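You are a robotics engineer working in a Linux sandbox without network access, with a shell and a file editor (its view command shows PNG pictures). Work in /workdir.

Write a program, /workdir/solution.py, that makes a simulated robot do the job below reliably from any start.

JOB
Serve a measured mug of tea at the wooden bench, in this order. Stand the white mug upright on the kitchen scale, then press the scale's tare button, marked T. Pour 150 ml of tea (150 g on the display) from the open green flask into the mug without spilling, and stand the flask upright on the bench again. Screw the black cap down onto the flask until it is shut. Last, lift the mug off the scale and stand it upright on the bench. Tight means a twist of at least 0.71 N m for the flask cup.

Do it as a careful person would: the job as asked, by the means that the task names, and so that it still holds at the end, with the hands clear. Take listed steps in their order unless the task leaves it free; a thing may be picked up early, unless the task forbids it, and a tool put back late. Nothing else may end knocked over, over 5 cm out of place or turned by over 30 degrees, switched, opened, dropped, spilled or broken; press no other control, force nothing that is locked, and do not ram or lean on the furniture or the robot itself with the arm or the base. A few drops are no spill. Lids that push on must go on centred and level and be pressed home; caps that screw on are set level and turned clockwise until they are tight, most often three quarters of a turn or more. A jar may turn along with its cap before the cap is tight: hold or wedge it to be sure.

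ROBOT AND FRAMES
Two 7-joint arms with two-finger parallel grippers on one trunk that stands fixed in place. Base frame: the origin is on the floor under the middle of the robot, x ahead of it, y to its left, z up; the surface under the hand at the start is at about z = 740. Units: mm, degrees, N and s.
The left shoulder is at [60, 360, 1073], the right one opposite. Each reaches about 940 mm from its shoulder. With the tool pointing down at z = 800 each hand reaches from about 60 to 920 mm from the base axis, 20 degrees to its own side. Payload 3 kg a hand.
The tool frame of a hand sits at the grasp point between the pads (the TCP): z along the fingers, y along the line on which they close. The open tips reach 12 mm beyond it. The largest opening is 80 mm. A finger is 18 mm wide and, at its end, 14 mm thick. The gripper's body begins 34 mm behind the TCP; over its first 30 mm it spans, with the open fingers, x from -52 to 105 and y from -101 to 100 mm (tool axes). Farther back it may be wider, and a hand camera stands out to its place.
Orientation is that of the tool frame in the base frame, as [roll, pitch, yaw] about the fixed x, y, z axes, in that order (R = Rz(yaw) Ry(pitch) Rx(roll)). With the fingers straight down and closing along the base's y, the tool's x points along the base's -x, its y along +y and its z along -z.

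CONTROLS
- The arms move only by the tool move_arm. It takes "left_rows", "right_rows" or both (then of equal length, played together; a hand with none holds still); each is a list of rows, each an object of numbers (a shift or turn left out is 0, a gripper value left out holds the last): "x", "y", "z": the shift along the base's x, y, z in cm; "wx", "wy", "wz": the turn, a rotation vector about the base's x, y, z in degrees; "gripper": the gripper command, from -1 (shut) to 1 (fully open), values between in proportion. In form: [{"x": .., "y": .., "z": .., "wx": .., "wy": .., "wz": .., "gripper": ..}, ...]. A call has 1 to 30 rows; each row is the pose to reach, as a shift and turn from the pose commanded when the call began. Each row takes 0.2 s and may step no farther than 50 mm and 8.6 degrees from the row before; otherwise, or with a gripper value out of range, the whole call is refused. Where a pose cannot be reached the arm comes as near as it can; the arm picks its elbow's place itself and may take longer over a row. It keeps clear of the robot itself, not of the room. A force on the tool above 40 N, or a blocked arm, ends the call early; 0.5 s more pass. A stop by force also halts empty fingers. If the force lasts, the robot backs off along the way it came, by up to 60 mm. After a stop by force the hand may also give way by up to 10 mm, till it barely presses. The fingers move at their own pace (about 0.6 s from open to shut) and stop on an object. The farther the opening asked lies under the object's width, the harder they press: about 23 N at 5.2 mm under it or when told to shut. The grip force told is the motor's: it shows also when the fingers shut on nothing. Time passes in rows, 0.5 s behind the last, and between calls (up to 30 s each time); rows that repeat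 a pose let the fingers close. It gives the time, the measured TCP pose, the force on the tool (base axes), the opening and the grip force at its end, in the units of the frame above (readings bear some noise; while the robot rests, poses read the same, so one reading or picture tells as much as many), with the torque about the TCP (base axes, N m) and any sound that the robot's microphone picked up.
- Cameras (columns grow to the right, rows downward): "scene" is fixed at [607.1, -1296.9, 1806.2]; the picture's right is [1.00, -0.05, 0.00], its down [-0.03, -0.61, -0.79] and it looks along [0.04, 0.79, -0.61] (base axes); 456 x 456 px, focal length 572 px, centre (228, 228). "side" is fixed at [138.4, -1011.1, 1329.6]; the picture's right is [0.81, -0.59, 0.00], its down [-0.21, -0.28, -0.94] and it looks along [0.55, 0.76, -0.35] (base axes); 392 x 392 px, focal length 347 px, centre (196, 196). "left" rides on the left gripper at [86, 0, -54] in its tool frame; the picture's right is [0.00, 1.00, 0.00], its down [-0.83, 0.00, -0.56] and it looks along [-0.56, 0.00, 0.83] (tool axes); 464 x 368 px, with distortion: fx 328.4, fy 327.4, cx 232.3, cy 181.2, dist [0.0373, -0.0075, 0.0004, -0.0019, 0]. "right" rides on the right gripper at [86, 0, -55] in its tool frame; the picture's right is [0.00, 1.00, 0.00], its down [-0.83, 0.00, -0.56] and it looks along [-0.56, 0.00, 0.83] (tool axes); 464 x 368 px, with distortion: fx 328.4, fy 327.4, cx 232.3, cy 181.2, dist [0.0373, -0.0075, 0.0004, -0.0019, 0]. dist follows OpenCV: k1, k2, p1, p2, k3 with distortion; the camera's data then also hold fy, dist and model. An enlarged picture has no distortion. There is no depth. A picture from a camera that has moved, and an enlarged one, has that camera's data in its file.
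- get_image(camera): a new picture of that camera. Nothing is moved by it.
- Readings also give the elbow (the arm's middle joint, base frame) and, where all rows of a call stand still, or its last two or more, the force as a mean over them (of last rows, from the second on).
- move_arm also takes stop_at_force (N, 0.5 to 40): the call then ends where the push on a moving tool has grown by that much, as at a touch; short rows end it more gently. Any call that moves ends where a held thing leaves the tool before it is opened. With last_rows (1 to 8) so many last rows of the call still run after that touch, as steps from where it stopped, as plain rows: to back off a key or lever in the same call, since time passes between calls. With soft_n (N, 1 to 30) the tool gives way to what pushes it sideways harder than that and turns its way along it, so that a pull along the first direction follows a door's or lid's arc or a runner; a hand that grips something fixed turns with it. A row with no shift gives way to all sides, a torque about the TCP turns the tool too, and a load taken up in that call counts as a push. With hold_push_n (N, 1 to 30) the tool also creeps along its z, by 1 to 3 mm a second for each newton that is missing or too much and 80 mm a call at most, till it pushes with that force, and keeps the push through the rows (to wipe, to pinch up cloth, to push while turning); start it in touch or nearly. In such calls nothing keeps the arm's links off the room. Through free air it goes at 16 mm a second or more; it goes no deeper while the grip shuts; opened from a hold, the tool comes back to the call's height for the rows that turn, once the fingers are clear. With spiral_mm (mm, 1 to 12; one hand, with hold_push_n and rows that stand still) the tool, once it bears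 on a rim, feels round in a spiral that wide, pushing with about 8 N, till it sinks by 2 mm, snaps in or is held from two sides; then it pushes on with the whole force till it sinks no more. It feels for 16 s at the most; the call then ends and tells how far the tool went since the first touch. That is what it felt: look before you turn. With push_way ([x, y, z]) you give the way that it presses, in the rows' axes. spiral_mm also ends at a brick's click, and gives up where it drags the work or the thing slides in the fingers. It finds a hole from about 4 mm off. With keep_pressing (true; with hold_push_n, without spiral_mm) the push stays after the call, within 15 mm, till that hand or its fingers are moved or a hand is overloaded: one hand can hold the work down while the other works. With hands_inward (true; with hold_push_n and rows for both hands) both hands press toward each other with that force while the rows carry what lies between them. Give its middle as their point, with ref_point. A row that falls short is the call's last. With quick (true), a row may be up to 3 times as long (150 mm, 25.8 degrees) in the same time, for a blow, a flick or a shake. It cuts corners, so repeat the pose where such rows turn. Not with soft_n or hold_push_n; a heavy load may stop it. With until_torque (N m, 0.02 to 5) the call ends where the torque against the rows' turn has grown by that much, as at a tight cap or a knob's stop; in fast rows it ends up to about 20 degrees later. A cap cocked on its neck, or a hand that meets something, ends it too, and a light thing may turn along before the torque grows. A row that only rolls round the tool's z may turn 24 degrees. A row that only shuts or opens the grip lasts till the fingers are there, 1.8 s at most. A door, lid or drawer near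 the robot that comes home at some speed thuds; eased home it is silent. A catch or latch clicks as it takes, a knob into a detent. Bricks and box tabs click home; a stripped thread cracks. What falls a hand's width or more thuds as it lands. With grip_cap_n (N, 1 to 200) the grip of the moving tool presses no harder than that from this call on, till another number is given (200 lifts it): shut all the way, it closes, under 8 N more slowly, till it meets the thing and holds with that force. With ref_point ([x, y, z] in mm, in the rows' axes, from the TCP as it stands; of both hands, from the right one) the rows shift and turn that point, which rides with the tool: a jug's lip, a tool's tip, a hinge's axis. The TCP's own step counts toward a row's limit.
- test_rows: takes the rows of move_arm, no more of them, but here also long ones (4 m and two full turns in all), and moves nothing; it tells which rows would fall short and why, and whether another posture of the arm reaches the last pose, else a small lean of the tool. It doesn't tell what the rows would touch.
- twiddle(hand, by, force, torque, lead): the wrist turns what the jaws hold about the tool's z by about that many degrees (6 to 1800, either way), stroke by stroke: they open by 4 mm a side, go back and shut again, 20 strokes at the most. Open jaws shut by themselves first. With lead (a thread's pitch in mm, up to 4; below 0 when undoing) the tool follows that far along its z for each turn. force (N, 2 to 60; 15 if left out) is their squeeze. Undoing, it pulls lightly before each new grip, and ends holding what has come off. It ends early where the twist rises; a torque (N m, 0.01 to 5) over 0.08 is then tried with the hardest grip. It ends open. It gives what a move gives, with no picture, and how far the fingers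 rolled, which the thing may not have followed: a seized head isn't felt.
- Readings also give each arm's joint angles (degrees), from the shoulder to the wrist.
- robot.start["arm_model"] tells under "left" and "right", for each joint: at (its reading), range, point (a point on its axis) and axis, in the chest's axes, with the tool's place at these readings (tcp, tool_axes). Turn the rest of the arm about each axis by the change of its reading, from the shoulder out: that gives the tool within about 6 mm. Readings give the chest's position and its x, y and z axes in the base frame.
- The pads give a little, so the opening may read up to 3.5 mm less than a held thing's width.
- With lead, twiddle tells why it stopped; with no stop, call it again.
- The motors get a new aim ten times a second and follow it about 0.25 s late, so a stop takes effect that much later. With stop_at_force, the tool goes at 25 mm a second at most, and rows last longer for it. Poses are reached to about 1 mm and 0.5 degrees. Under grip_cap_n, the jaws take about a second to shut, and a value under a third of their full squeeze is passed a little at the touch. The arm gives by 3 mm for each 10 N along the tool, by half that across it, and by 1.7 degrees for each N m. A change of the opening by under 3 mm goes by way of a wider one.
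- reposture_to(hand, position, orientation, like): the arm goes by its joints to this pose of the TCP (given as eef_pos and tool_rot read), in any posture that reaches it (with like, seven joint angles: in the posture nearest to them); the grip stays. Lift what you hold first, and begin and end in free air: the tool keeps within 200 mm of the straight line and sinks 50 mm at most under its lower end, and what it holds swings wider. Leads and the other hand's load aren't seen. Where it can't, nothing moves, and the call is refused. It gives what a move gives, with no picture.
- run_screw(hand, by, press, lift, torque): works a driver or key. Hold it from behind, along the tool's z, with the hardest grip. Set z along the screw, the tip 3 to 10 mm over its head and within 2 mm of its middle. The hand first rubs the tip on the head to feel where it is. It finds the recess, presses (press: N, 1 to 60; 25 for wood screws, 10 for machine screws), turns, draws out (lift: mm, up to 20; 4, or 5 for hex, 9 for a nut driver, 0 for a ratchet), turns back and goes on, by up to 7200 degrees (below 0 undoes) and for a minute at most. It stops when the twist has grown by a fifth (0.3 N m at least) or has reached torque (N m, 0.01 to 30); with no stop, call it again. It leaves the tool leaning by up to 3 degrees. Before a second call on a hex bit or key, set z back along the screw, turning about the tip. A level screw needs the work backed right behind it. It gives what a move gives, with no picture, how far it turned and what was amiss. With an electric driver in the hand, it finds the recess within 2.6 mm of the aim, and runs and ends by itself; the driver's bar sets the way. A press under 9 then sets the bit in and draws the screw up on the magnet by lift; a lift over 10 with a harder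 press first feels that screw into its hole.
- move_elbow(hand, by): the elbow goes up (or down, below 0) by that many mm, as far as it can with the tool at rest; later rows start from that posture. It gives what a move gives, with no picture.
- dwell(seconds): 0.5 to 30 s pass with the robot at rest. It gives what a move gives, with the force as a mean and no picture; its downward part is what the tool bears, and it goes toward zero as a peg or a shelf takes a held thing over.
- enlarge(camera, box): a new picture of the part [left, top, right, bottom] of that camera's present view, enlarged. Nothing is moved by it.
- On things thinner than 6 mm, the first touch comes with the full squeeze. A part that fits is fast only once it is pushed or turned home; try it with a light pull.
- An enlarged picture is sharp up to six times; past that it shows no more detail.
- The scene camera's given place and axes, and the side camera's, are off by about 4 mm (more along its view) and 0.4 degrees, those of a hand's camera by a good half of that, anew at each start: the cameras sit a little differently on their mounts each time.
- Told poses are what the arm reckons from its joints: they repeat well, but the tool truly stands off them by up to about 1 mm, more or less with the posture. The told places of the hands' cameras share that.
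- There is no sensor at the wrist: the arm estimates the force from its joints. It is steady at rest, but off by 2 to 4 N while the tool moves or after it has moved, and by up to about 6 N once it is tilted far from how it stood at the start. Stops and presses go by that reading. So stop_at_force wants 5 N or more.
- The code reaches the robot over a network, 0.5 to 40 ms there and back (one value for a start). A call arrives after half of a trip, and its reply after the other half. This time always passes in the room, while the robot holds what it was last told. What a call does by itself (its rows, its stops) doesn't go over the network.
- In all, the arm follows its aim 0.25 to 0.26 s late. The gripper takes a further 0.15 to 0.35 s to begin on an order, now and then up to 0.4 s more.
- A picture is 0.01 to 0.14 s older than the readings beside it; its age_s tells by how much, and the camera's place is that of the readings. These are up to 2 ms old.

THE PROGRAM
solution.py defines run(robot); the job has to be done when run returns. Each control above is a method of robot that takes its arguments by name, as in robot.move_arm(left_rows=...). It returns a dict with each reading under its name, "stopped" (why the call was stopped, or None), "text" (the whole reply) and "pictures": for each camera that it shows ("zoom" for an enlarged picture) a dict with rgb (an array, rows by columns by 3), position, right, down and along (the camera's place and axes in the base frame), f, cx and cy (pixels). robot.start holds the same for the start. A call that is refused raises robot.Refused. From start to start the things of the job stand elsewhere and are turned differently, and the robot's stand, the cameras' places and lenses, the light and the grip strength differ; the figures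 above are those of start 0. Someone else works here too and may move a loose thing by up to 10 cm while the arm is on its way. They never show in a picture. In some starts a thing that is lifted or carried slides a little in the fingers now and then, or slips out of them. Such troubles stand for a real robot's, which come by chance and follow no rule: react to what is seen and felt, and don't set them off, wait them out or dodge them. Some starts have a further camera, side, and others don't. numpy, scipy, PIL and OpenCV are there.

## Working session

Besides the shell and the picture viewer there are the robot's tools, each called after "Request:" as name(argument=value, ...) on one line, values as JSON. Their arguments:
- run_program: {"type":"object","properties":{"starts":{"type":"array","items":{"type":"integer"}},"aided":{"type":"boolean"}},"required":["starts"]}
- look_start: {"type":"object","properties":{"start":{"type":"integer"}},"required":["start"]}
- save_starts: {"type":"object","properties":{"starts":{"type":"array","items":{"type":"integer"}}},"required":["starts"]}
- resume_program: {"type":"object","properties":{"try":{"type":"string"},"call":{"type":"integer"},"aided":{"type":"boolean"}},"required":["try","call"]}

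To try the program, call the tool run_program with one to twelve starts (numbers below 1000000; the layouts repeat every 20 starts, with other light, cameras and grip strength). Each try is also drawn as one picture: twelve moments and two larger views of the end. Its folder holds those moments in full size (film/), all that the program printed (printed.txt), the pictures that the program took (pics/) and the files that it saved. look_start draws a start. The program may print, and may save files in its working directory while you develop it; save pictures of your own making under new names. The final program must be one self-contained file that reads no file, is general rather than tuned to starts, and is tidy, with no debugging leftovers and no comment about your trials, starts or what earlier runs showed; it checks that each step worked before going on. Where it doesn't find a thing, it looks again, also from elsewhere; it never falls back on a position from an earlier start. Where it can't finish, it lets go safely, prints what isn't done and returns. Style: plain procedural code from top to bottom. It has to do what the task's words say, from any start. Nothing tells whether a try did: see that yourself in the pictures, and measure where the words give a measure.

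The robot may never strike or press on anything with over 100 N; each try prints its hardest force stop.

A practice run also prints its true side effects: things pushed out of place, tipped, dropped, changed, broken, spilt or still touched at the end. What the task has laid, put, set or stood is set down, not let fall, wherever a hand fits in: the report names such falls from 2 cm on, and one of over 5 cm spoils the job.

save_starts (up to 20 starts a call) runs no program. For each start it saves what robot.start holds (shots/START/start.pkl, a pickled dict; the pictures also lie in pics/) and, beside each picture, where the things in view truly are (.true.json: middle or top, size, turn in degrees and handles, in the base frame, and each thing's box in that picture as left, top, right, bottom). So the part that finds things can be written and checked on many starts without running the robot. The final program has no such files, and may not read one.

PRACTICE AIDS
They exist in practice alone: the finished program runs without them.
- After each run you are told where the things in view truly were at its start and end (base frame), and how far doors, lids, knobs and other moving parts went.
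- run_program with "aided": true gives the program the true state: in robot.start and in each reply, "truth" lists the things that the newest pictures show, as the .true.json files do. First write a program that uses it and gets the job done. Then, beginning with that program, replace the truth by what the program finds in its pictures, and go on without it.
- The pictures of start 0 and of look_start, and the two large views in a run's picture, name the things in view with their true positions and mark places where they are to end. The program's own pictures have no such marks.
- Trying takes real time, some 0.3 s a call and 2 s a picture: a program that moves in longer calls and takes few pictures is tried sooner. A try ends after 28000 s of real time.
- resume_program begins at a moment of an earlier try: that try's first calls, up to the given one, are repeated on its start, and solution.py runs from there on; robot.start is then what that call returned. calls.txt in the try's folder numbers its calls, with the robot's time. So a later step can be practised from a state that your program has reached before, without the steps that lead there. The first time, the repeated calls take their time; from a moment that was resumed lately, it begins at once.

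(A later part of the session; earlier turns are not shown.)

View /workdir/pics/all_scene.png

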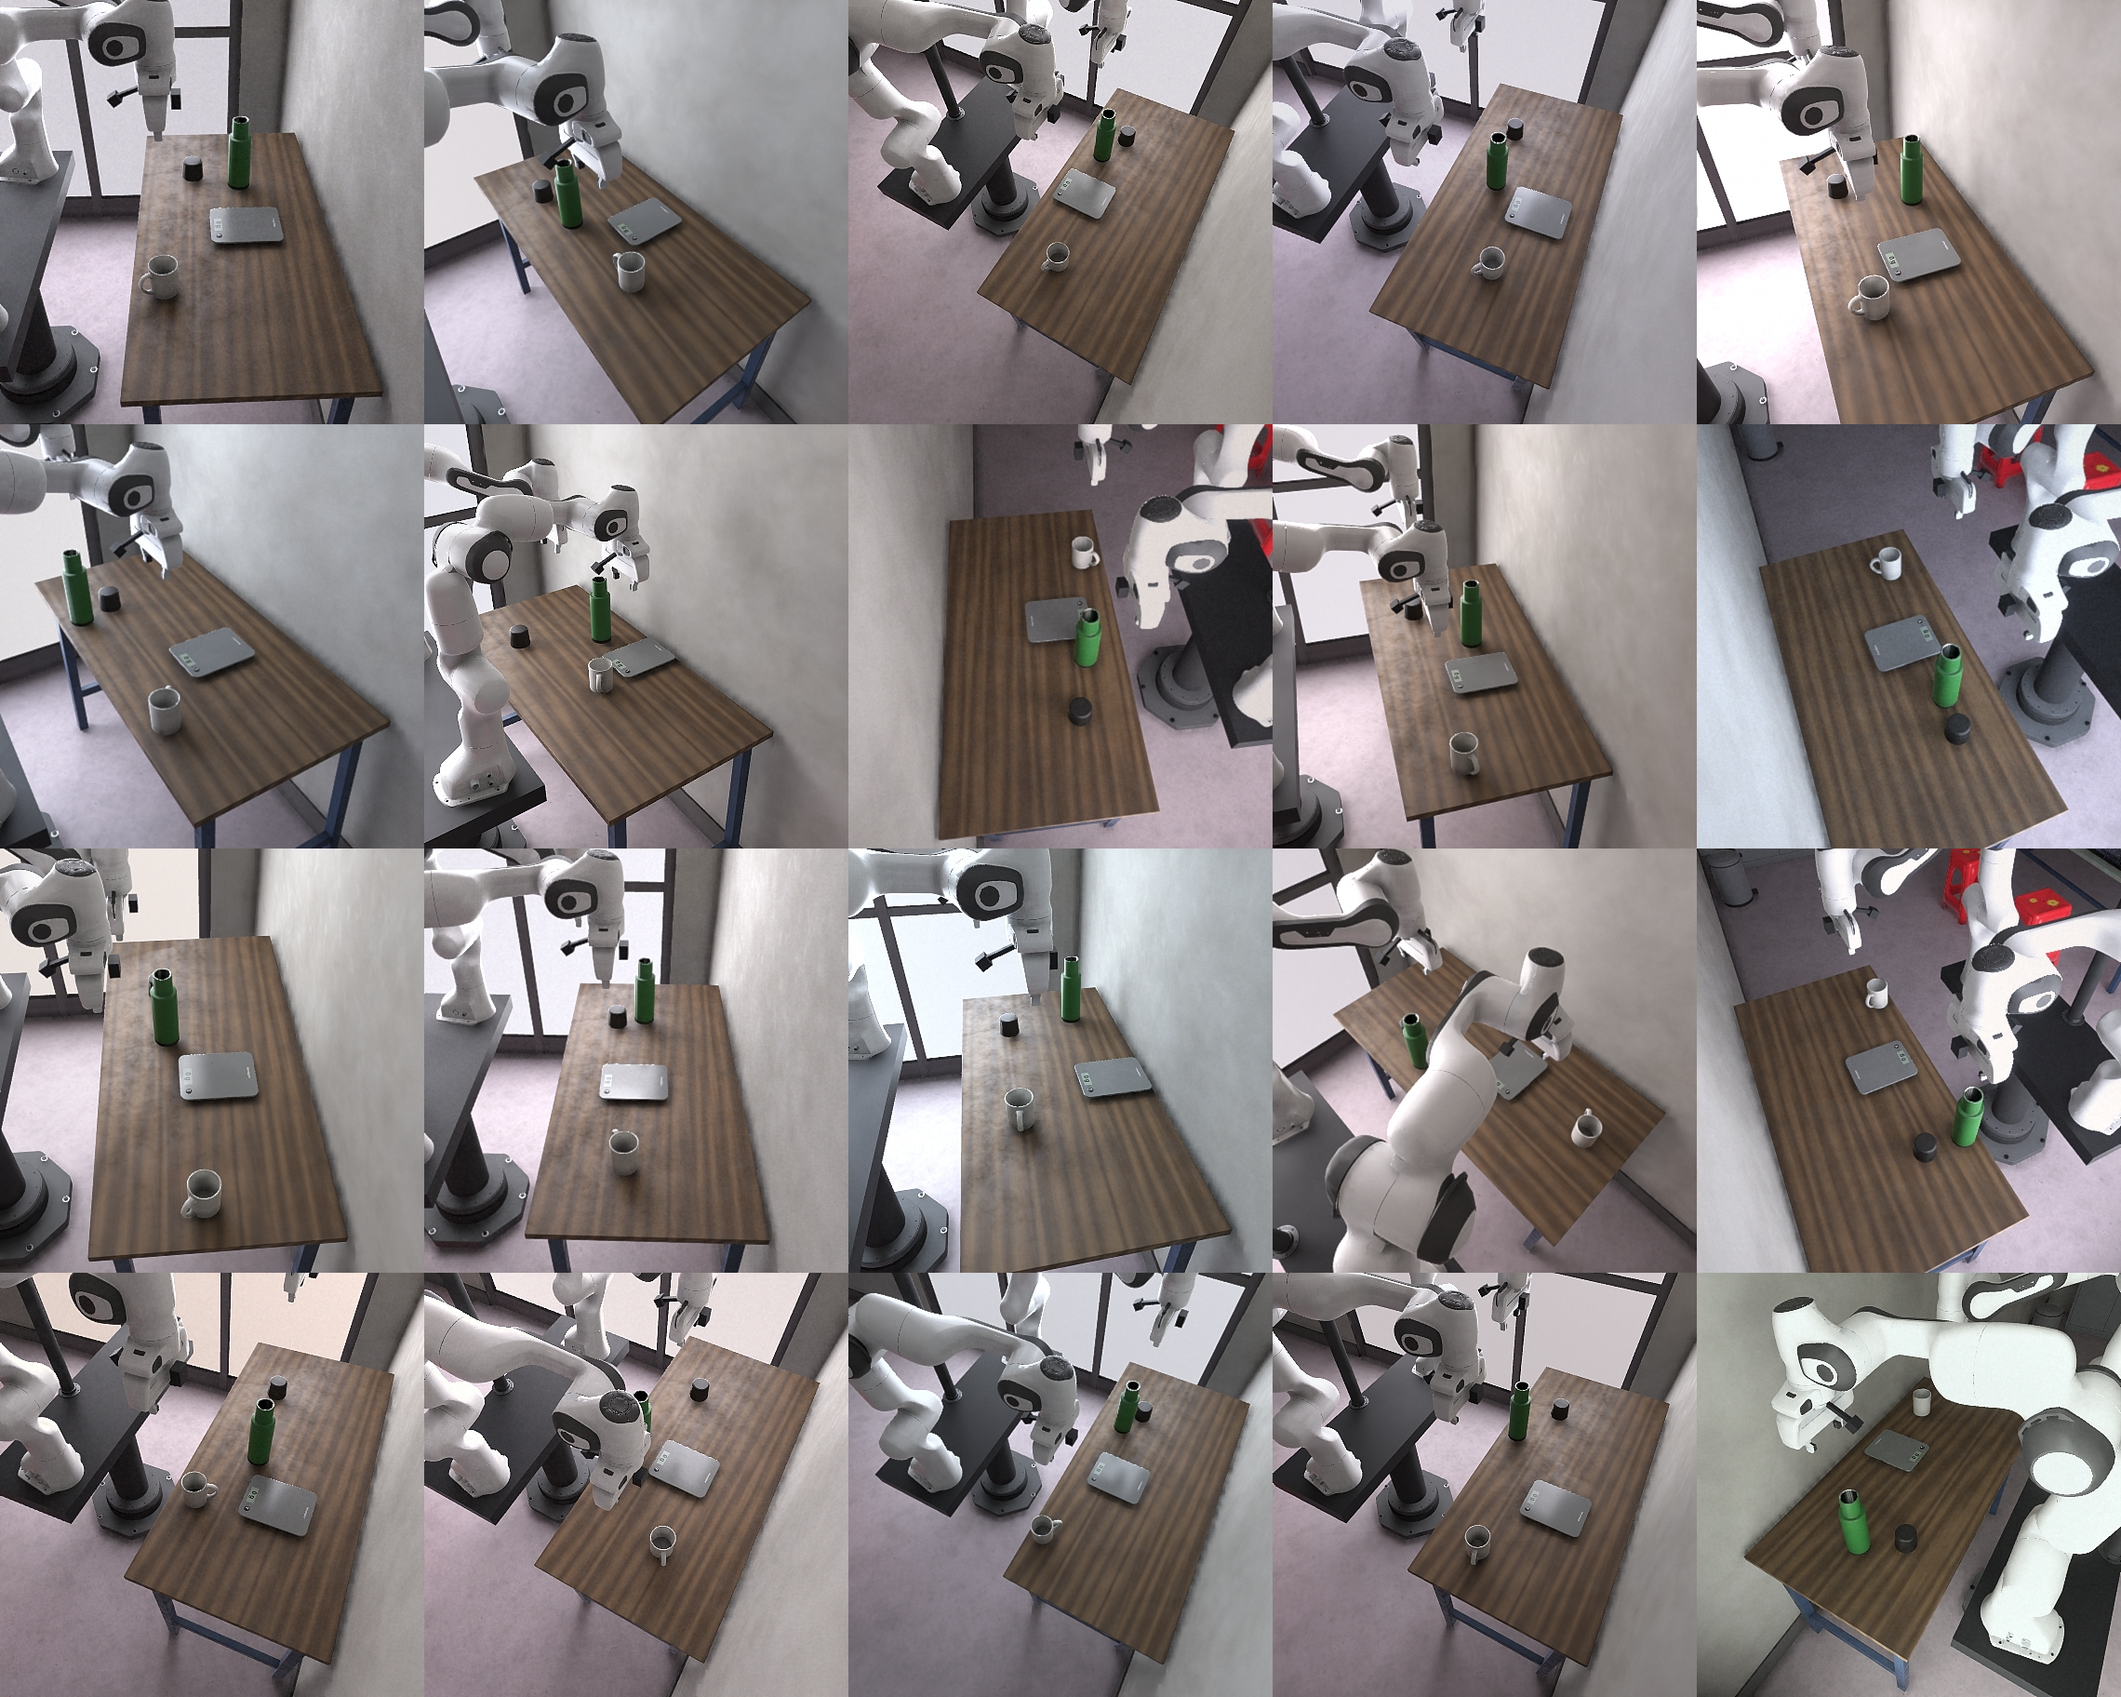

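View /workdir/pics/all_left.png

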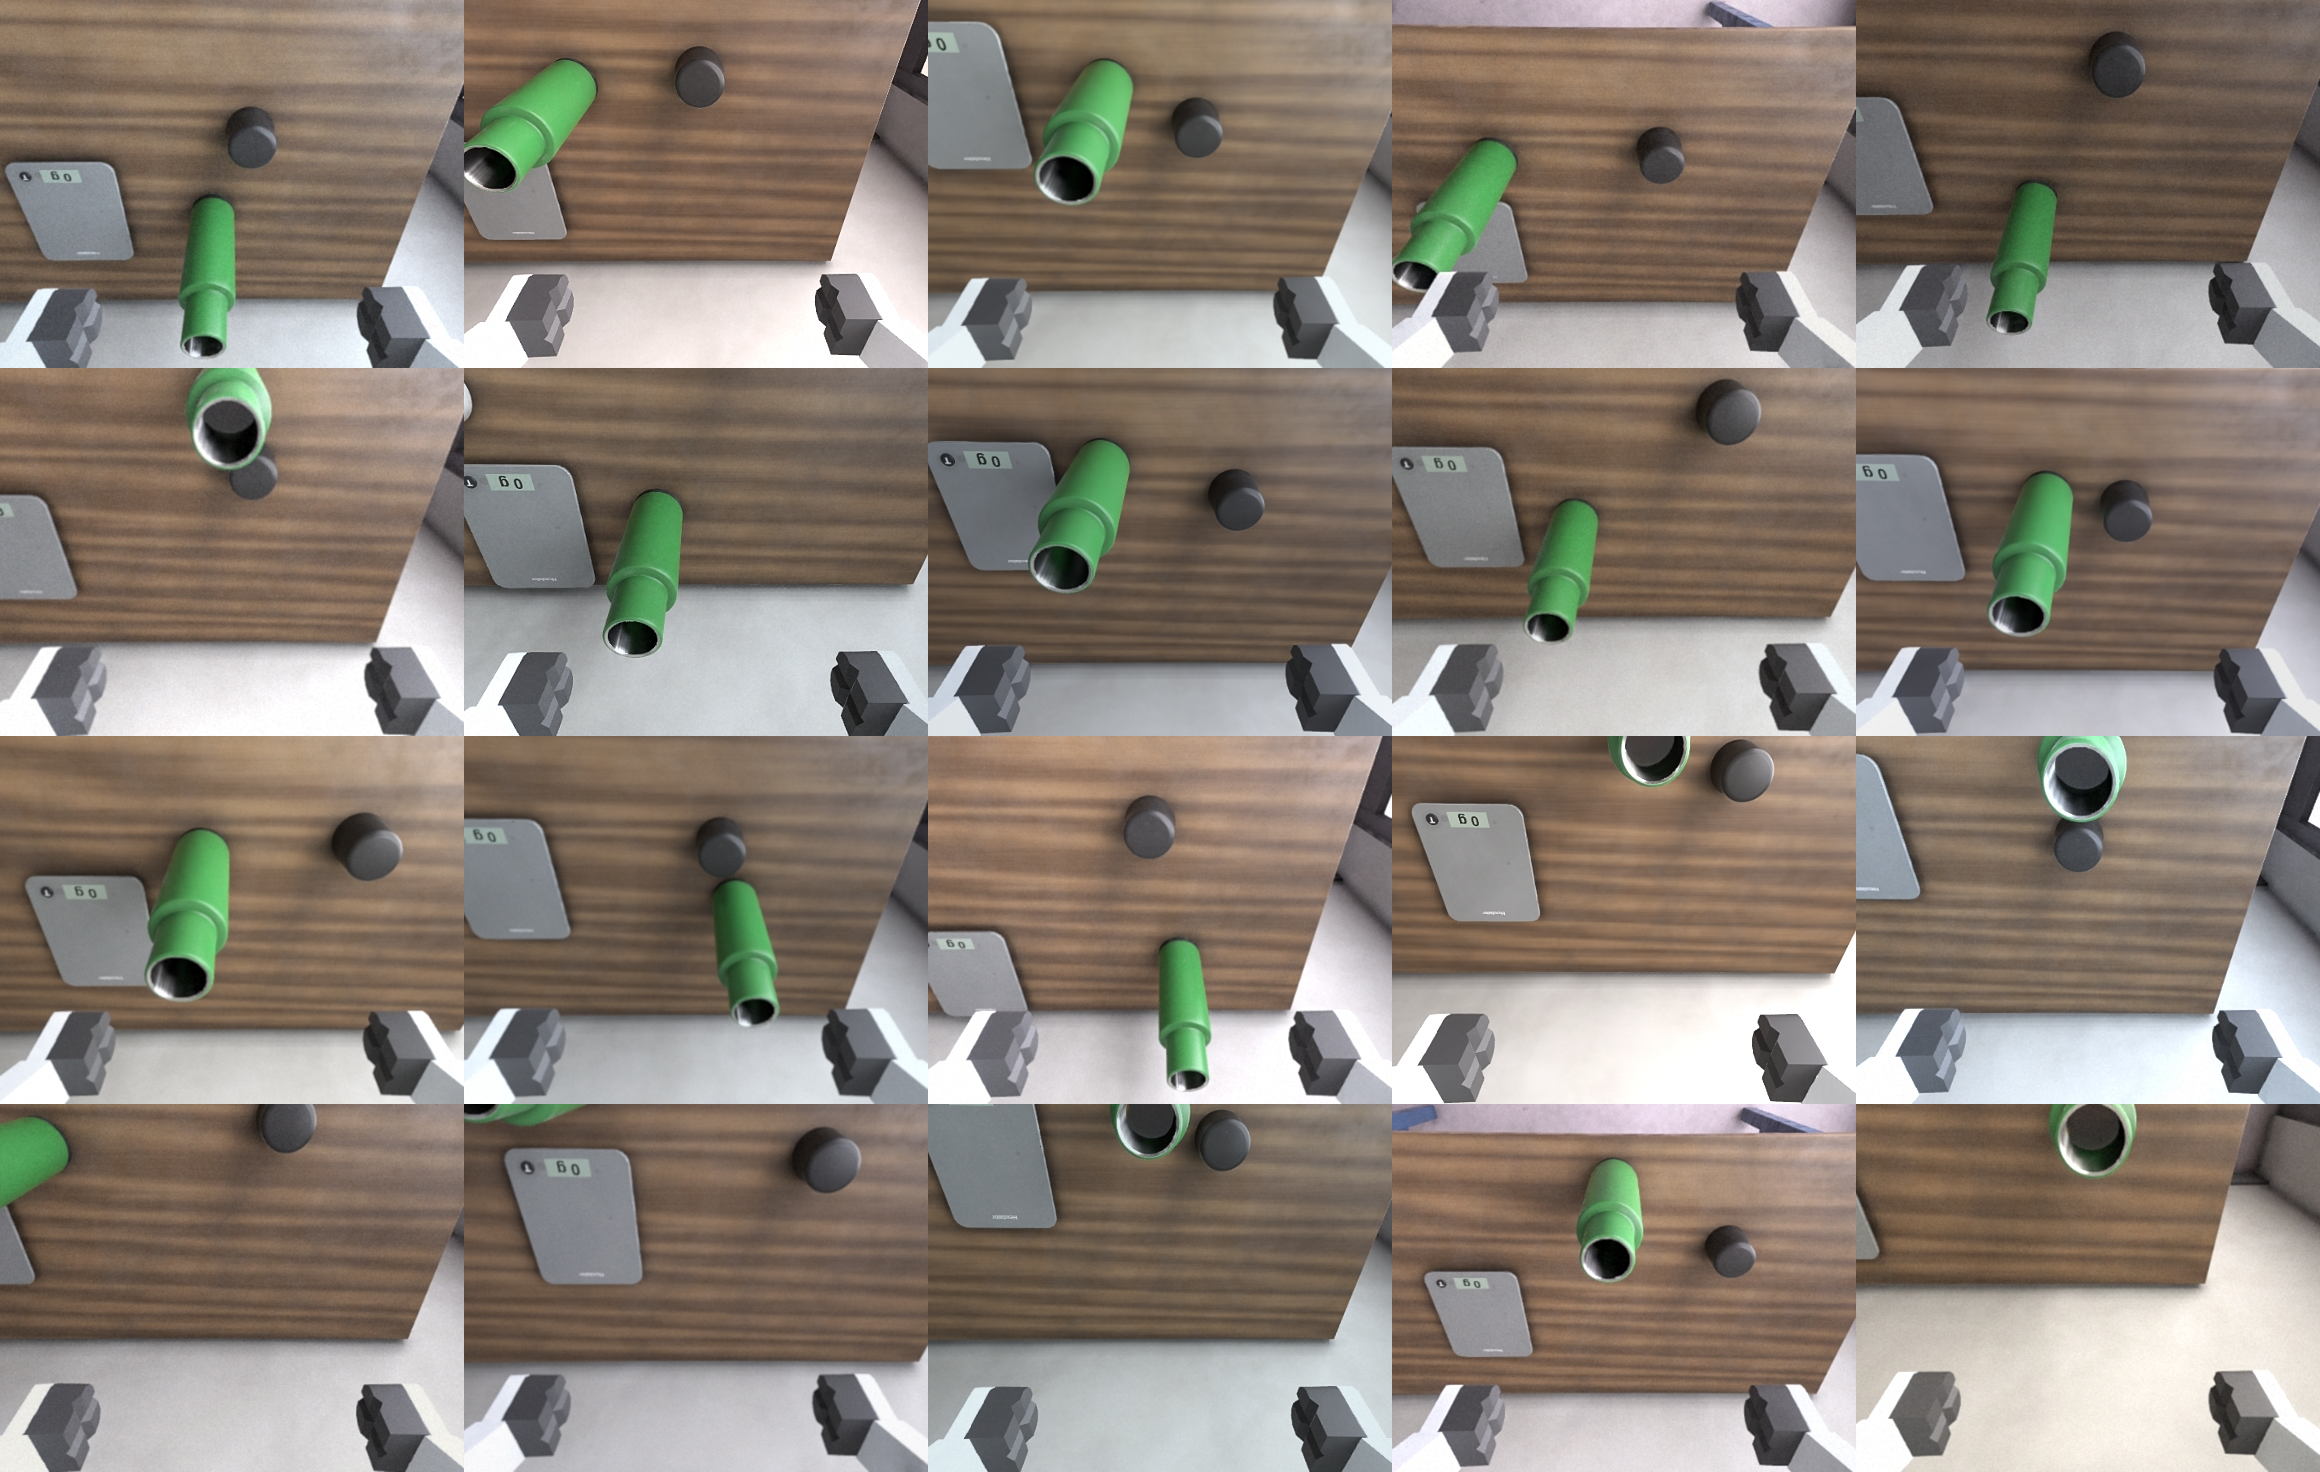

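View /workdir/pics/all_right.png

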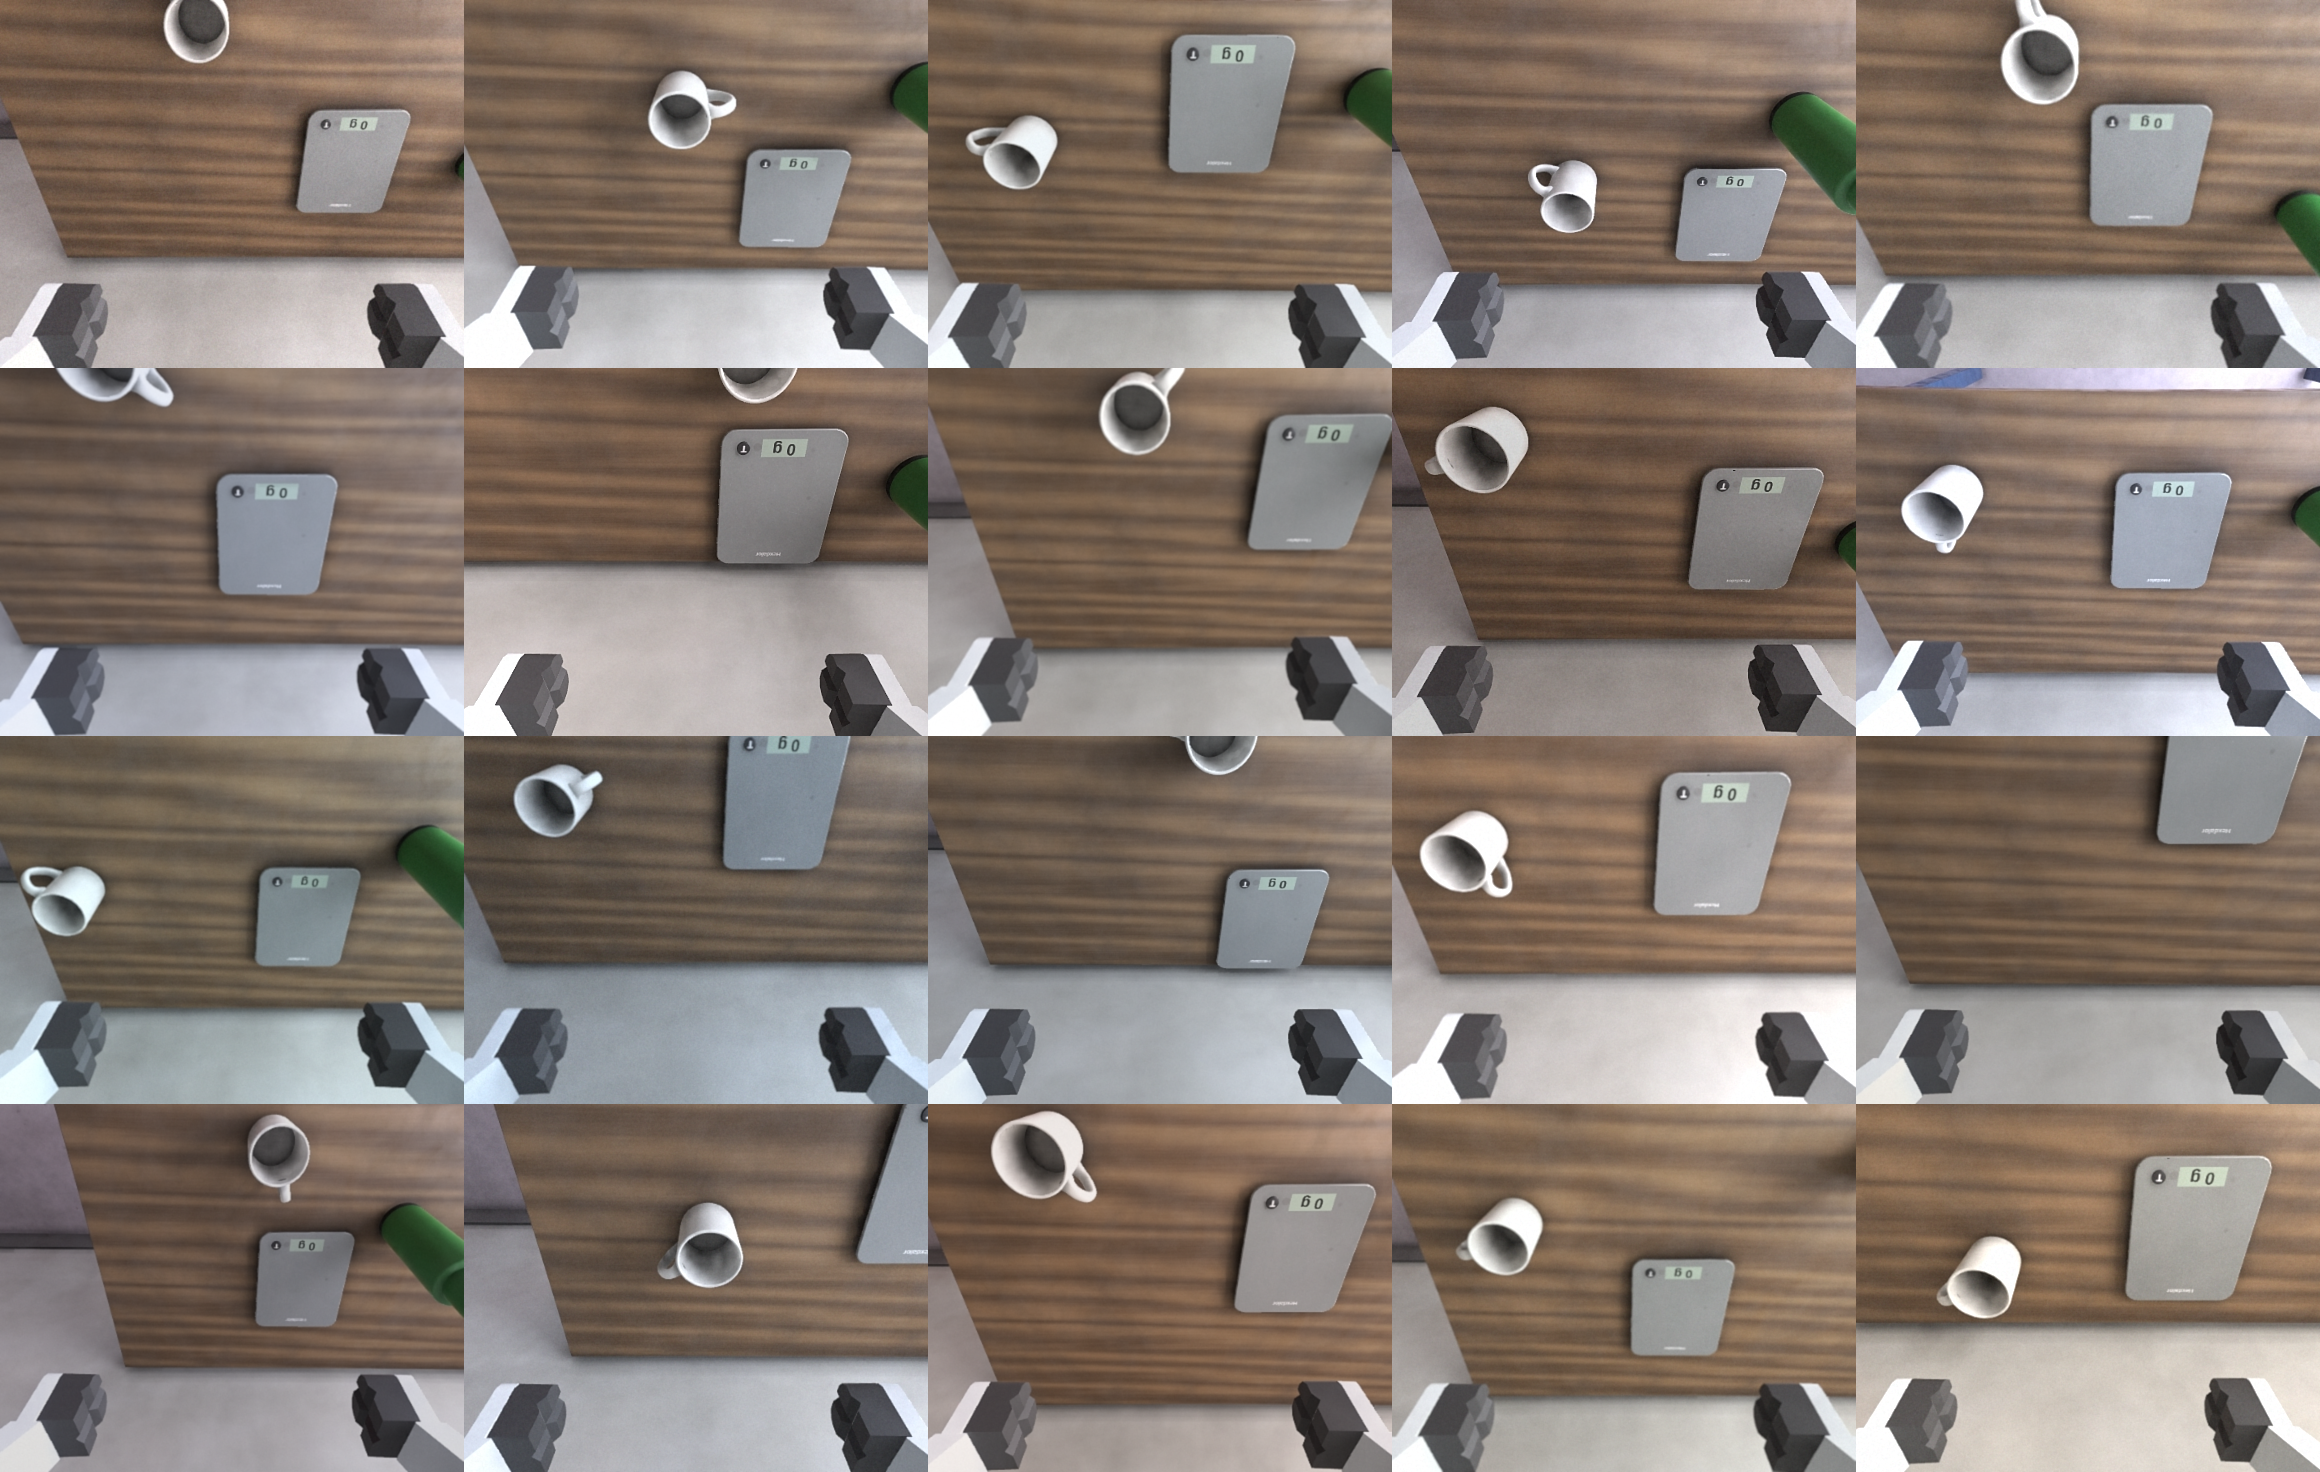

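```bash
cd /workdir; cat > kin.py <<'E'
import numpy as np, pickle, json
from scipy.spatial.transform import Rotation as Rot
S0=pickle.load(open('/workdir/shots/0/start.pkl','rb'))
def rodr(a,t):
    K=np.array([[0,-a[2],a[1]],[a[2],0,-a[0]],[-a[1],a[0],0]])
    return np.eye(3)+np.sin(t)*K+(1-np.cos(t))*K@K
class Arm:
    def __init__(s,h,S=S0):
        m=S['arm_model'][h]; c=np.array(S['chest position'])
        s.at=np.array(m['at']); s.rng=np.array(m['range']); s.P=np.array(m['point'])+c
        s.A=np.array(m['axis']); s.A/=np.linalg.norm(s.A,axis=1)[:,None]
        s.tcp=np.array(m['tcp'])+c; s.R=np.array(m['tool_axes']).T
    def fk(s,q):
        R=np.eye(3); t=np.zeros(3); P=[];A=[]
        for i in range(7):
            P.append(R@s.P[i]+t); A.append(R@s.A[i])
            r=rodr(s.A[i],np.radians(q[i]-s.at[i]))
            t=t+R@(s.P[i]-r@s.P[i]); R=R@r
        return R@s.tcp+t,R@s.R,np.array(P),np.array(A)
    def ik(s,p,R,q,it=60,center=0.0):
        q=np.array(q,float)
        for k in range(it):
            pp,RR,P,A=s.fk(q)
            e=np.r_[(p-pp)/300,Rot.from_matrix(R@RR.T).as_rotvec()]
            if np.linalg.norm(e)<1e-3 and (center==0 or k>15): return q,True
            J=np.vstack([np.cross(A,pp-P).T/300,A.T])
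            Ji=J.T@np.linalg.inv(J@J.T+1e-3*np.eye(6))
            dq=Ji@e
            if center and k<it-10:
                u=(q-s.rng.mean(1))/(np.diff(s.rng)[:,0]/2)
                dq+=(np.eye(7)-Ji@J)@(-center*u**5)
            dq*=min(1,0.4/np.abs(dq).max())
            q=np.clip(q+np.degrees(dq),s.rng[:,0],s.rng[:,1])
        return q,np.linalg.norm(e)<5e-3
    def margin(s,q): return np.minimum(q-s.rng[:,0],s.rng[:,1]-q).min()
def side(yaw,up=1):
    z=np.array([np.cos(np.radians(yaw)),np.sin(np.radians(yaw)),0]); x=np.array([0,0,up*1.0])
    return np.c_[x,np.cross(z,x),z]
def truth(s):
    T={}
    for c in ['scene','left','right','side']:
        for t in json.load(open(f'/workdir/shots/{s}/pics/000_{c}.true.json'))['things']: T[t['name']]=t
    return T
E
cat > k1.py <<'E'
from kin import *
np.set_printoptions(precision=0,suppress=True,linewidth=200)
a=Arm('left'); rng=np.random.default_rng(0)
for p in [(470,40),(500,250),(650,130),(690,-30),(820,400),(910,166)]:
  for yaw in [0,-30,-60,-90]:
    sols=[]
    for k in range(25):
        q0=rng.uniform(a.rng[:,0],a.rng[:,1])*0.8; q0[0]=rng.uniform(-40,40); q0[1]=rng.uniform(0,80)
        q,ok=a.ik(np.array([*p,865.]),side(yaw,-1),q0,center=0.2)
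        if ok:
            P=a.fk(q)[2]
            if P[3,2]>900 and q[1]>0: sols.append((a.margin(np.r_[q[:6],0]),q,P[3],P[4]))
    sols.sort(key=lambda s:-s[0])
    print(p,yaw,len(sols))
    seen=[]
    for s in sols:
        if all(np.abs(s[1]-t).max()>60 for t in seen) and len(seen)<3:
            seen.append(s[1]); print('     ',round(s[0]),s[1],'elbow',s[2],'wrist',s[3])
E
time python3 k1.py
```

```text
(470, 40) 0 13
      33 [  84.   31.  -26.  141. -117.   74. -183.] elbow [ 120.  139. 1306.] wrist [263.  45. 953.]
      2 [127.  97. -51. 129.  96. -27.  24.] elbow [-75.  76. 985.] wrist [263.  76. 785.]
      1 [-39.  98.  59. 147. 153. 113. 100.] elbow [343. 497. 985.] wrist [263. 127. 881.]
(470, 40) -30 3
      19 [ 117.   55.  -57.  148. -145.   65. -143.] elbow [  -6.   76. 1219.] wrist [264.  98. 935.]
      12 [-54.  87.  59. 148. 147.  69. 110.] elbow [ 304.  576. 1048.] wrist [332. 215. 895.]
(470, 40) -60 15
      29 [ -34.   44.   52.  145.  131.   62. -198.] elbow [ 308.  451. 1265.] wrist [390. 233. 949.]
      10 [  60.   29.  -30.  150.  154.   92. -166.] elbow [ 204.  195. 1316.] wrist [348. 208. 950.]
      9 [ 121.   86.  -58.  150. -155.   92. -109.] elbow [ -42.   51. 1052.] wrist [294. 178. 893.]
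(470, 40) -90 12
      40 [ -29.   43.   45.  134.   91.   61. -170.] elbow [ 313.  435. 1266.] wrist [454. 247. 952.]
      38 [  35.   32.  -19.  136.  111.   95. -164.] elbow [ 266.  246. 1299.] wrist [446. 247. 950.]
      3 [ -64.   96.   68.  141.   19.   13. -131.] elbow [ 266.  605. 1007.] wrist [404. 247. 923.]
(500, 250) 0 4
      15 [-83.  84.  52. 159. 143.  81. 108.] elbow [ 166.  668. 1054.] wrist [293. 334. 892.]
      14 [  51.   23.  -21.  160. -149.   87. -172.] elbow [ 205.  230. 1335.] wrist [293. 238. 952.]
(500, 250) -30 12
      14 [ 107.   82.  -53.  160. -145.   86. -110.] elbow [  28.   35. 1069.] wrist [279. 282. 895.]
      12 [   5.   21.   -3.  161.  152.   92. -180.] elbow [ 249.  349. 1339.] wrist [321. 353. 953.]
      9 [-97.  90.  61. 150. 129.  29. 119.] elbow [  94.  682. 1031.] wrist [359. 420. 907.]
(500, 250) -60 19
      26 [ -37.   28.   24.  148.  104.   78. -176.] elbow [ 251.  461. 1318.] wrist [392. 426. 953.]
      22 [  54.   48.  -56.  152.  134.  121. -157.] elbow [ 270.  186. 1252.] wrist [366. 412. 946.]
      16 [ -93.   83.   69.  149.   65.   17. -170.] elbow [ 120.  681. 1084.] wrist [383. 422. 952.]
(500, 250) -90 9
      43 [  28.   43.  -41.  131.   92.  117. -166.] elbow [ 314.  287. 1264.] wrist [478. 457. 950.]
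      42 [ -39.   36.   26.  132.   69.   81. -161.] elbow [ 273.  486. 1286.] wrist [471. 457. 948.]
      13 [ -90.   86.   65.  138.    6.   44. -120.] elbow [ 137.  677. 1063.] wrist [424. 457. 909.]
(650, 130) 0 6
      29 [  94.   70.  -63.  122. -130.   39. -151.] elbow [ 111.   46. 1148.] wrist [443.  87. 942.]
      13 [  24.   33.    6.  129. -151.   76. -191.] elbow [ 279.  256. 1291.] wrist [443. 147. 951.]
(650, 130) -30 6
      9 [ -28.   44.   42.  129.  155.   65. -199.] elbow [ 319.  434. 1258.] wrist [485. 258. 948.]
(650, 130) -60 16
      52 [ -30.   46.   39.  120.  112.   57. -173.] elbow [ 322.  450. 1247.] wrist [537. 304. 952.]
      25 [  40.   42.  -32.  125.  139.   91. -153.] elbow [ 290.  224. 1261.] wrist [512. 289. 943.]
      1 [ -49.   98.   58.  101. -109.  -29.    3.] elbow [313. 546. 984.] wrist [550. 311. 777.]
(650, 130) -90 14
      53 [   8.   46.   -6.  104.   95.   92. -150.] elbow [ 343.  331. 1233.] wrist [606. 337. 941.]
      24 [ -50.   75.   62.  108.   40.   47. -134.] elbow [ 319.  554. 1115.] wrist [587. 337. 927.]
(690, -30) 0 14
      42 [  75.   57.  -41.   99. -118.   46. -187.] elbow [ 190.   85. 1192.] wrist [483. -19. 952.]
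      0 [ 83.  99. -59.  77.  99. -32.  -6.] elbow [165.  64. 984.] wrist [483. -39. 778.]
(690, -30) -30 9
      10 [  93.   82.  -65.  104. -154.   46. -128.] elbow [ 120.   39. 1083.] wrist [476.  13. 919.]
      6 [-33.  93.  71. 104. 154.  46. 115.] elbow [ 366.  465. 1032.] wrist [551. 142. 903.]
(690, -30) -60 14
      31 [   7.   48.   19.  102.  133.   58. -168.] elbow [ 341.  299. 1227.] wrist [571. 140. 951.]
      0 [-21.  97.  58.  85. -82. -33. -12.] elbow [372. 405. 990.] wrist [571. 140. 779.]
      0 [  89.   98.  -72.  107. -164.   81. -105.] elbow [ 141.   52. 1003.] wrist [513. 107. 887.]
(690, -30) -90 15
      44 [  10.   55.   10.   87.   97.   74. -144.] elbow [ 359.  294. 1186.] wrist [639. 177. 937.]
      9 [ -30.   90.   70.   91.   31.   34. -126.] elbow [ 372.  453. 1046.] wrist [619. 177. 917.]
(820, 400) 0 7
      3 [  51.   77.  -61.  101. -161.   52. -131.] elbow [ 314.  158. 1107.] wrist [613. 333. 922.]
      2 [-66.  97.  74.  97. 150.  36. 115.] elbow [ 259.  611. 1011.] wrist [613. 480. 903.]
(820, 400) -30 6
      24 [   1.   50.  -14.   98.  140.   71. -151.] elbow [ 353.  377. 1216.] wrist [620. 467. 942.]
      17 [ -60.   82.   68.   92.   94.   23. -176.] elbow [ 283.  598. 1089.] wrist [638. 499. 953.]
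(820, 400) -60 12
      39 [ -16.   60.   -3.   77.  101.   83. -138.] elbow [ 362.  448. 1159.] wrist [666. 550. 931.]
      19 [ -54.   80.   58.   80.   46.   50. -130.] elbow [ 303.  578. 1086.] wrist [658. 545. 921.]
(820, 400) -90 0
(910, 166) 0 4
      24 [  39.   73.  -40.   63. -140.   31. -175.] elbow [ 343.  200. 1103.] wrist [703. 158. 953.]
(910, 166) -30 9
      24 [  -4.   68.   22.   64.  140.   38. -169.] elbow [ 382.  350. 1124.] wrist [722. 255. 951.]
      0 [  51.   97.  -75.   68. -164.   50. -112.] elbow [ 315.  166. 1012.] wrist [690. 199. 899.]
(910, 166) -60 11
      23 [  -1.   76.   10.   48.  102.   59. -131.] elbow [ 386.  349. 1069.] wrist [749. 312. 922.]
      2 [ -24.   97.   74.   52.   30.   35. -120.] elbow [ 377.  412. 1014.] wrist [741. 307. 909.]
(910, 166) -90 0
real	0m14.071s
user	0m13.949s
sys	0m0.125s
```

```bash
cd /workdir; cat > lib0.py <<'E'
import numpy as np, pickle, time
from scipy.spatial.transform import Rotation as Rot
from PIL import Image
ST={}
def note(r):
    ST.update({k:v for k,v in r.items() if k not in('pictures',)}); return r
def pose(h):
    return np.array(ST[h+'_eef_pos'],float),Rot.from_euler('xyz',ST[h+'_tool_rot'],degrees=True).as_matrix()
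def rows_to(h,p,R,step=35,turn=7,grip=None):
    p0,R0=pose(h); d=np.array(p)-p0; w=np.degrees(Rot.from_matrix(R@R0.T).as_rotvec())
    n=max(1,int(np.ceil(max(np.linalg.norm(d)/step,np.linalg.norm(w)/turn))))
    rows=[]
    for i in range(1,n+1):
        f=i/n; r=dict(zip(['x','y','z','wx','wy','wz'],[float(v) for v in np.r_[d*f/10,w*f]]))
        if grip is not None: r['gripper']=grip
        rows.append(r)
    return rows
def go(robot,h,p,R=None,step=35,turn=7,grip=None,**kw):
    if R is None: R=pose(h)[1]
    while True:
        rows=rows_to(h,p,R,step,turn,grip)
        r=note(robot.move_arm(**{h+'_rows':rows[:30]},**kw))
        if len(rows)<=30 or r['stopped']: return r
def grip(robot,h,g,n=3,**kw):
    return note(robot.move_arm(**{h+'_rows':[{'gripper':g}]*n},**kw))
def show(h,tag=''):
    print(tag,h,'t',ST['clock'],'p',ST[h+'_eef_pos'],'r',ST[h+'_tool_rot'],'F',ST[h+'_wrist_force'],'T',ST[h+'_torque'],'w',ST[h+'_grip_width'],ST[h+'_finger_force'],'q',ST[h+'_joint angles'],'stop',ST.get('stopped'))
def down(yaw=0,pitch=0):
    return (Rot.from_euler('z',yaw,degrees=True)*Rot.from_euler('y',pitch,degrees=True)).as_matrix()@np.diag([-1.,1,-1])
def side(yaw,up=1):
    z=np.array([np.cos(np.radians(yaw)),np.sin(np.radians(yaw)),0]); x=np.array([0,0,up*1.0])
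    return np.c_[x,np.cross(z,x),z]
def eul(R): return [float(v) for v in Rot.from_matrix(R).as_euler('xyz',degrees=True)]
def truth(r): return {t['name']:t for t in r['truth']}
E
cat lib0.py > solution.py; cat >> solution.py <<'E'
def run(robot):
    note(robot.start); T=truth(robot.start); print(T)
    t=time.time()
    r=go(robot,'left',[620,250,1250],down(0,34))
    print(time.time()-t, r.keys(), r['pictures'].keys() if 'pictures' in r else None); print(r['text'])
    r=go(robot,'right',[620,-250,1250],down(0,34))
    r=robot.get_image(camera='left'); print(r.keys(), r['text'])
    r=robot.get_image(camera='right')
    r=go(robot,'right',[700,-100,930],down(0,20))
    r=robot.get_image(camera='right')
    r=robot.enlarge(camera='right',box=[0,184,464,368]); print(r['text'], {k:(v if k!='rgb' else v.shape) for k,v in r['pictures']['zoom'].items()})
    r=robot.enlarge(camera='right',box=[0,0,464,368]); print(r['text'], {k:(v if k!='rgb' else v.shape) for k,v in r['pictures']['zoom'].items()})
    r=robot.enlarge(camera='scene',box=[185,115,285,215])
    r=robot.enlarge(camera='side',box=[85,140,175,230])
    r=robot.enlarge(camera='side',box=[120,235,190,305])
    r=robot.enlarge(camera='side',box=[90,190,125,225])
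    r=robot.enlarge(camera='scene',box=[200,100,400,300])
    r=robot.test_rows(left_rows=[{'x':10},{'x':60}]); print(r)
    r=go(robot,'left',[760,238,1100],down(0,34))
    r=robot.get_image(camera='left')
    print(robot.dwell(seconds=0.5))
E
```

```text
(no output)
```

Request:
run_program(starts=[0], aided=true)

```text
start 0: the program ran to its end; ended at 9 s after 17 calls; force stops 0; side effects: none; picture: runs/002_start0/film.png
truly, at the start (base frame, mm): mug middle [518.0, -269.0, 787.0], turned -147.0 degrees; kitchen scale pan top [798.0, -2.0, 758.0], turned -90.0 degrees; kitchen scale tare button middle [694.0, -57.0, 759.0], slid to -0.0 (shut 0.0, open 2.0); vacuum flask middle [779.0, 238.0, 866.0], turned 141.0 degrees; side bench top [740.0, 0.0, 740.0], turned 90.0 degrees; flask cup middle [620.0, 300.0, 773.0], turned 90.0 degrees
truly, at the end (base frame, mm): mug middle [518.0, -269.0, 787.0], turned -147.0 degrees; kitchen scale pan top [798.0, -2.0, 758.0], turned -90.0 degrees; kitchen scale tare button middle [694.0, -57.0, 759.0], slid to -0.0 (shut 0.0, open 2.0); vacuum flask middle [779.0, 238.0, 866.0], turned 141.0 degrees; side bench top [740.0, 0.0, 740.0], turned 90.0 degrees; kitchen scale middle [780.0, -2.0, 749.0], turned -90.0 degrees; flask cup middle [620.0, 300.0, 773.0], turned 90.0 degrees
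truly, parts that move: kitchen scale tare button slides from 0 (shut) to 2 (open) mm: -0 at the start, -0 to -0 on the way, -0 at the end
.8, -0.6]\nleft_mean force: [-0.44, 0.89, -0.89]\nleft_torque: [0.07, 0.04, 0.11]\nleft_grip_width: 80.0\nleft_finger_force: 0.0\nleft_joint angles: [5.6, 43.5, 8.8, 26.4, 2.0, 142.2, 15.2]\nleft_elbow: [333.9, 320.1, 1246.0]\nright_eef_pos: [699.7, -100.0, 929.5]\nright_tool_rot: [-179.9, -20.4, -179.8]\nright_wrist_force: [-0.1, 0.5, 0.9]\nright_mean force: [-0.05, 0.3, 1.11]\nright_torque: [-0.12, -0.04, 0.03]\nright_grip_width: 80.0\nright_finger_force: 0.0\nright_joint angles: [16.1, 47.8, 6.5, 65.2, 2.3, 86.4, 20.5]\nright_elbow: [335.1, -271.0, 1225.0]\nchest position: [-0.2, 0.1, 1073.2]\nchest axes: [[1.0, 0.0, 0.0], [0.0, 1.0, 0.0], [0.0, 0.0, 1.0]]', 'clock': 8.8, 'left_eef_pos': [622.7, 250.7, 1236.0], 'left_tool_rot': [179.8, -32.5, -179.8], 'left_wrist_force': [-0.1, 0.8, -0.6], 'left_mean force': [-0.44, 0.89, -0.89], 'left_torque': [0.07, 0.04, 0.11], 'left_grip_width': 80.0, 'left_finger_force': 0.0, 'left_joint angles': [5.6, 43.5, 8.8, 26.4, 2.0, 142.2, 15.2], 'left_elbow': [333.9, 320.1, 1246.0], 'right_eef_pos': [699.7, -100.0, 929.5], 'right_tool_rot': [-179.9, -20.4, -179.8], 'right_wrist_force': [-0.1, 0.5, 0.9], 'right_mean force': [-0.05, 0.3, 1.11], 'right_torque': [-0.12, -0.04, 0.03], 'right_grip_width': 80.0, 'right_finger_force': 0.0, 'right_joint angles': [16.1, 47.8, 6.5, 65.2, 2.3, 86.4, 20.5], 'right_elbow': [335.1, -271.0, 1225.0], 'chest position': [-0.2, 0.1, 1073.2], 'chest axes': [[1.0, 0.0, 0.0], [0.0, 1.0, 0.0], [0.0, 0.0, 1.0]], 'truth': [{'name': 'mug', 'centre': [518.0, -269.0, 787.0], 'size': [116.0, 78.0, 95.0], 'yaw': -147.0, 'tilt': 0, 'foot_top_z': [740.0, 835.0], 'handles': [[473.0, -298.0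, 795.0]]}, {'name': 'kitchen scale pan', 'top': [798.0, -2.0, 758.0], 'size': [146.0, 140.0], 'yaw': -90.0}, {'name': 'kitchen scale tare button', 'centre': [694.0, -57.0, 759.0], 'handles': [[694.0, -57.0, 761.0]], 'moves': 'slides', 'axis': [0.0, 0.0, -1.0], 'now': -0.0, 'shut_open': [0.0, 2.0]}, {'name': 'vacuum flask', 'centre': [779.0, 238.0, 866.0], 'size': [76.0, 76.0, 253.0], 'yaw': 141.0, 'tilt': 0, 'foot_top_z': [740.0, 993.0]}, {'name': 'side bench', 'top': [740.0, 0.0, 740.0], 'size': [1160.0, 560.0], 'yaw': 90.0}, {'name': 'kitchen scale', 'centre': [780.0, -2.0, 749.0], 'size': [170.0, 220.0, 18.0], 'yaw': -90.0, 'tilt': 0, 'foot_top_z': [740.0, 758.0]}, {'name': 'flask cup', 'centre': [620.0, 300.0, 773.0], 'size': [74.0, 72.0, 66.0], 'yaw': 90.0, 'tilt': 0, 'foot_top_z': [740.0, 806.0]}], 'pictures': {}}
```

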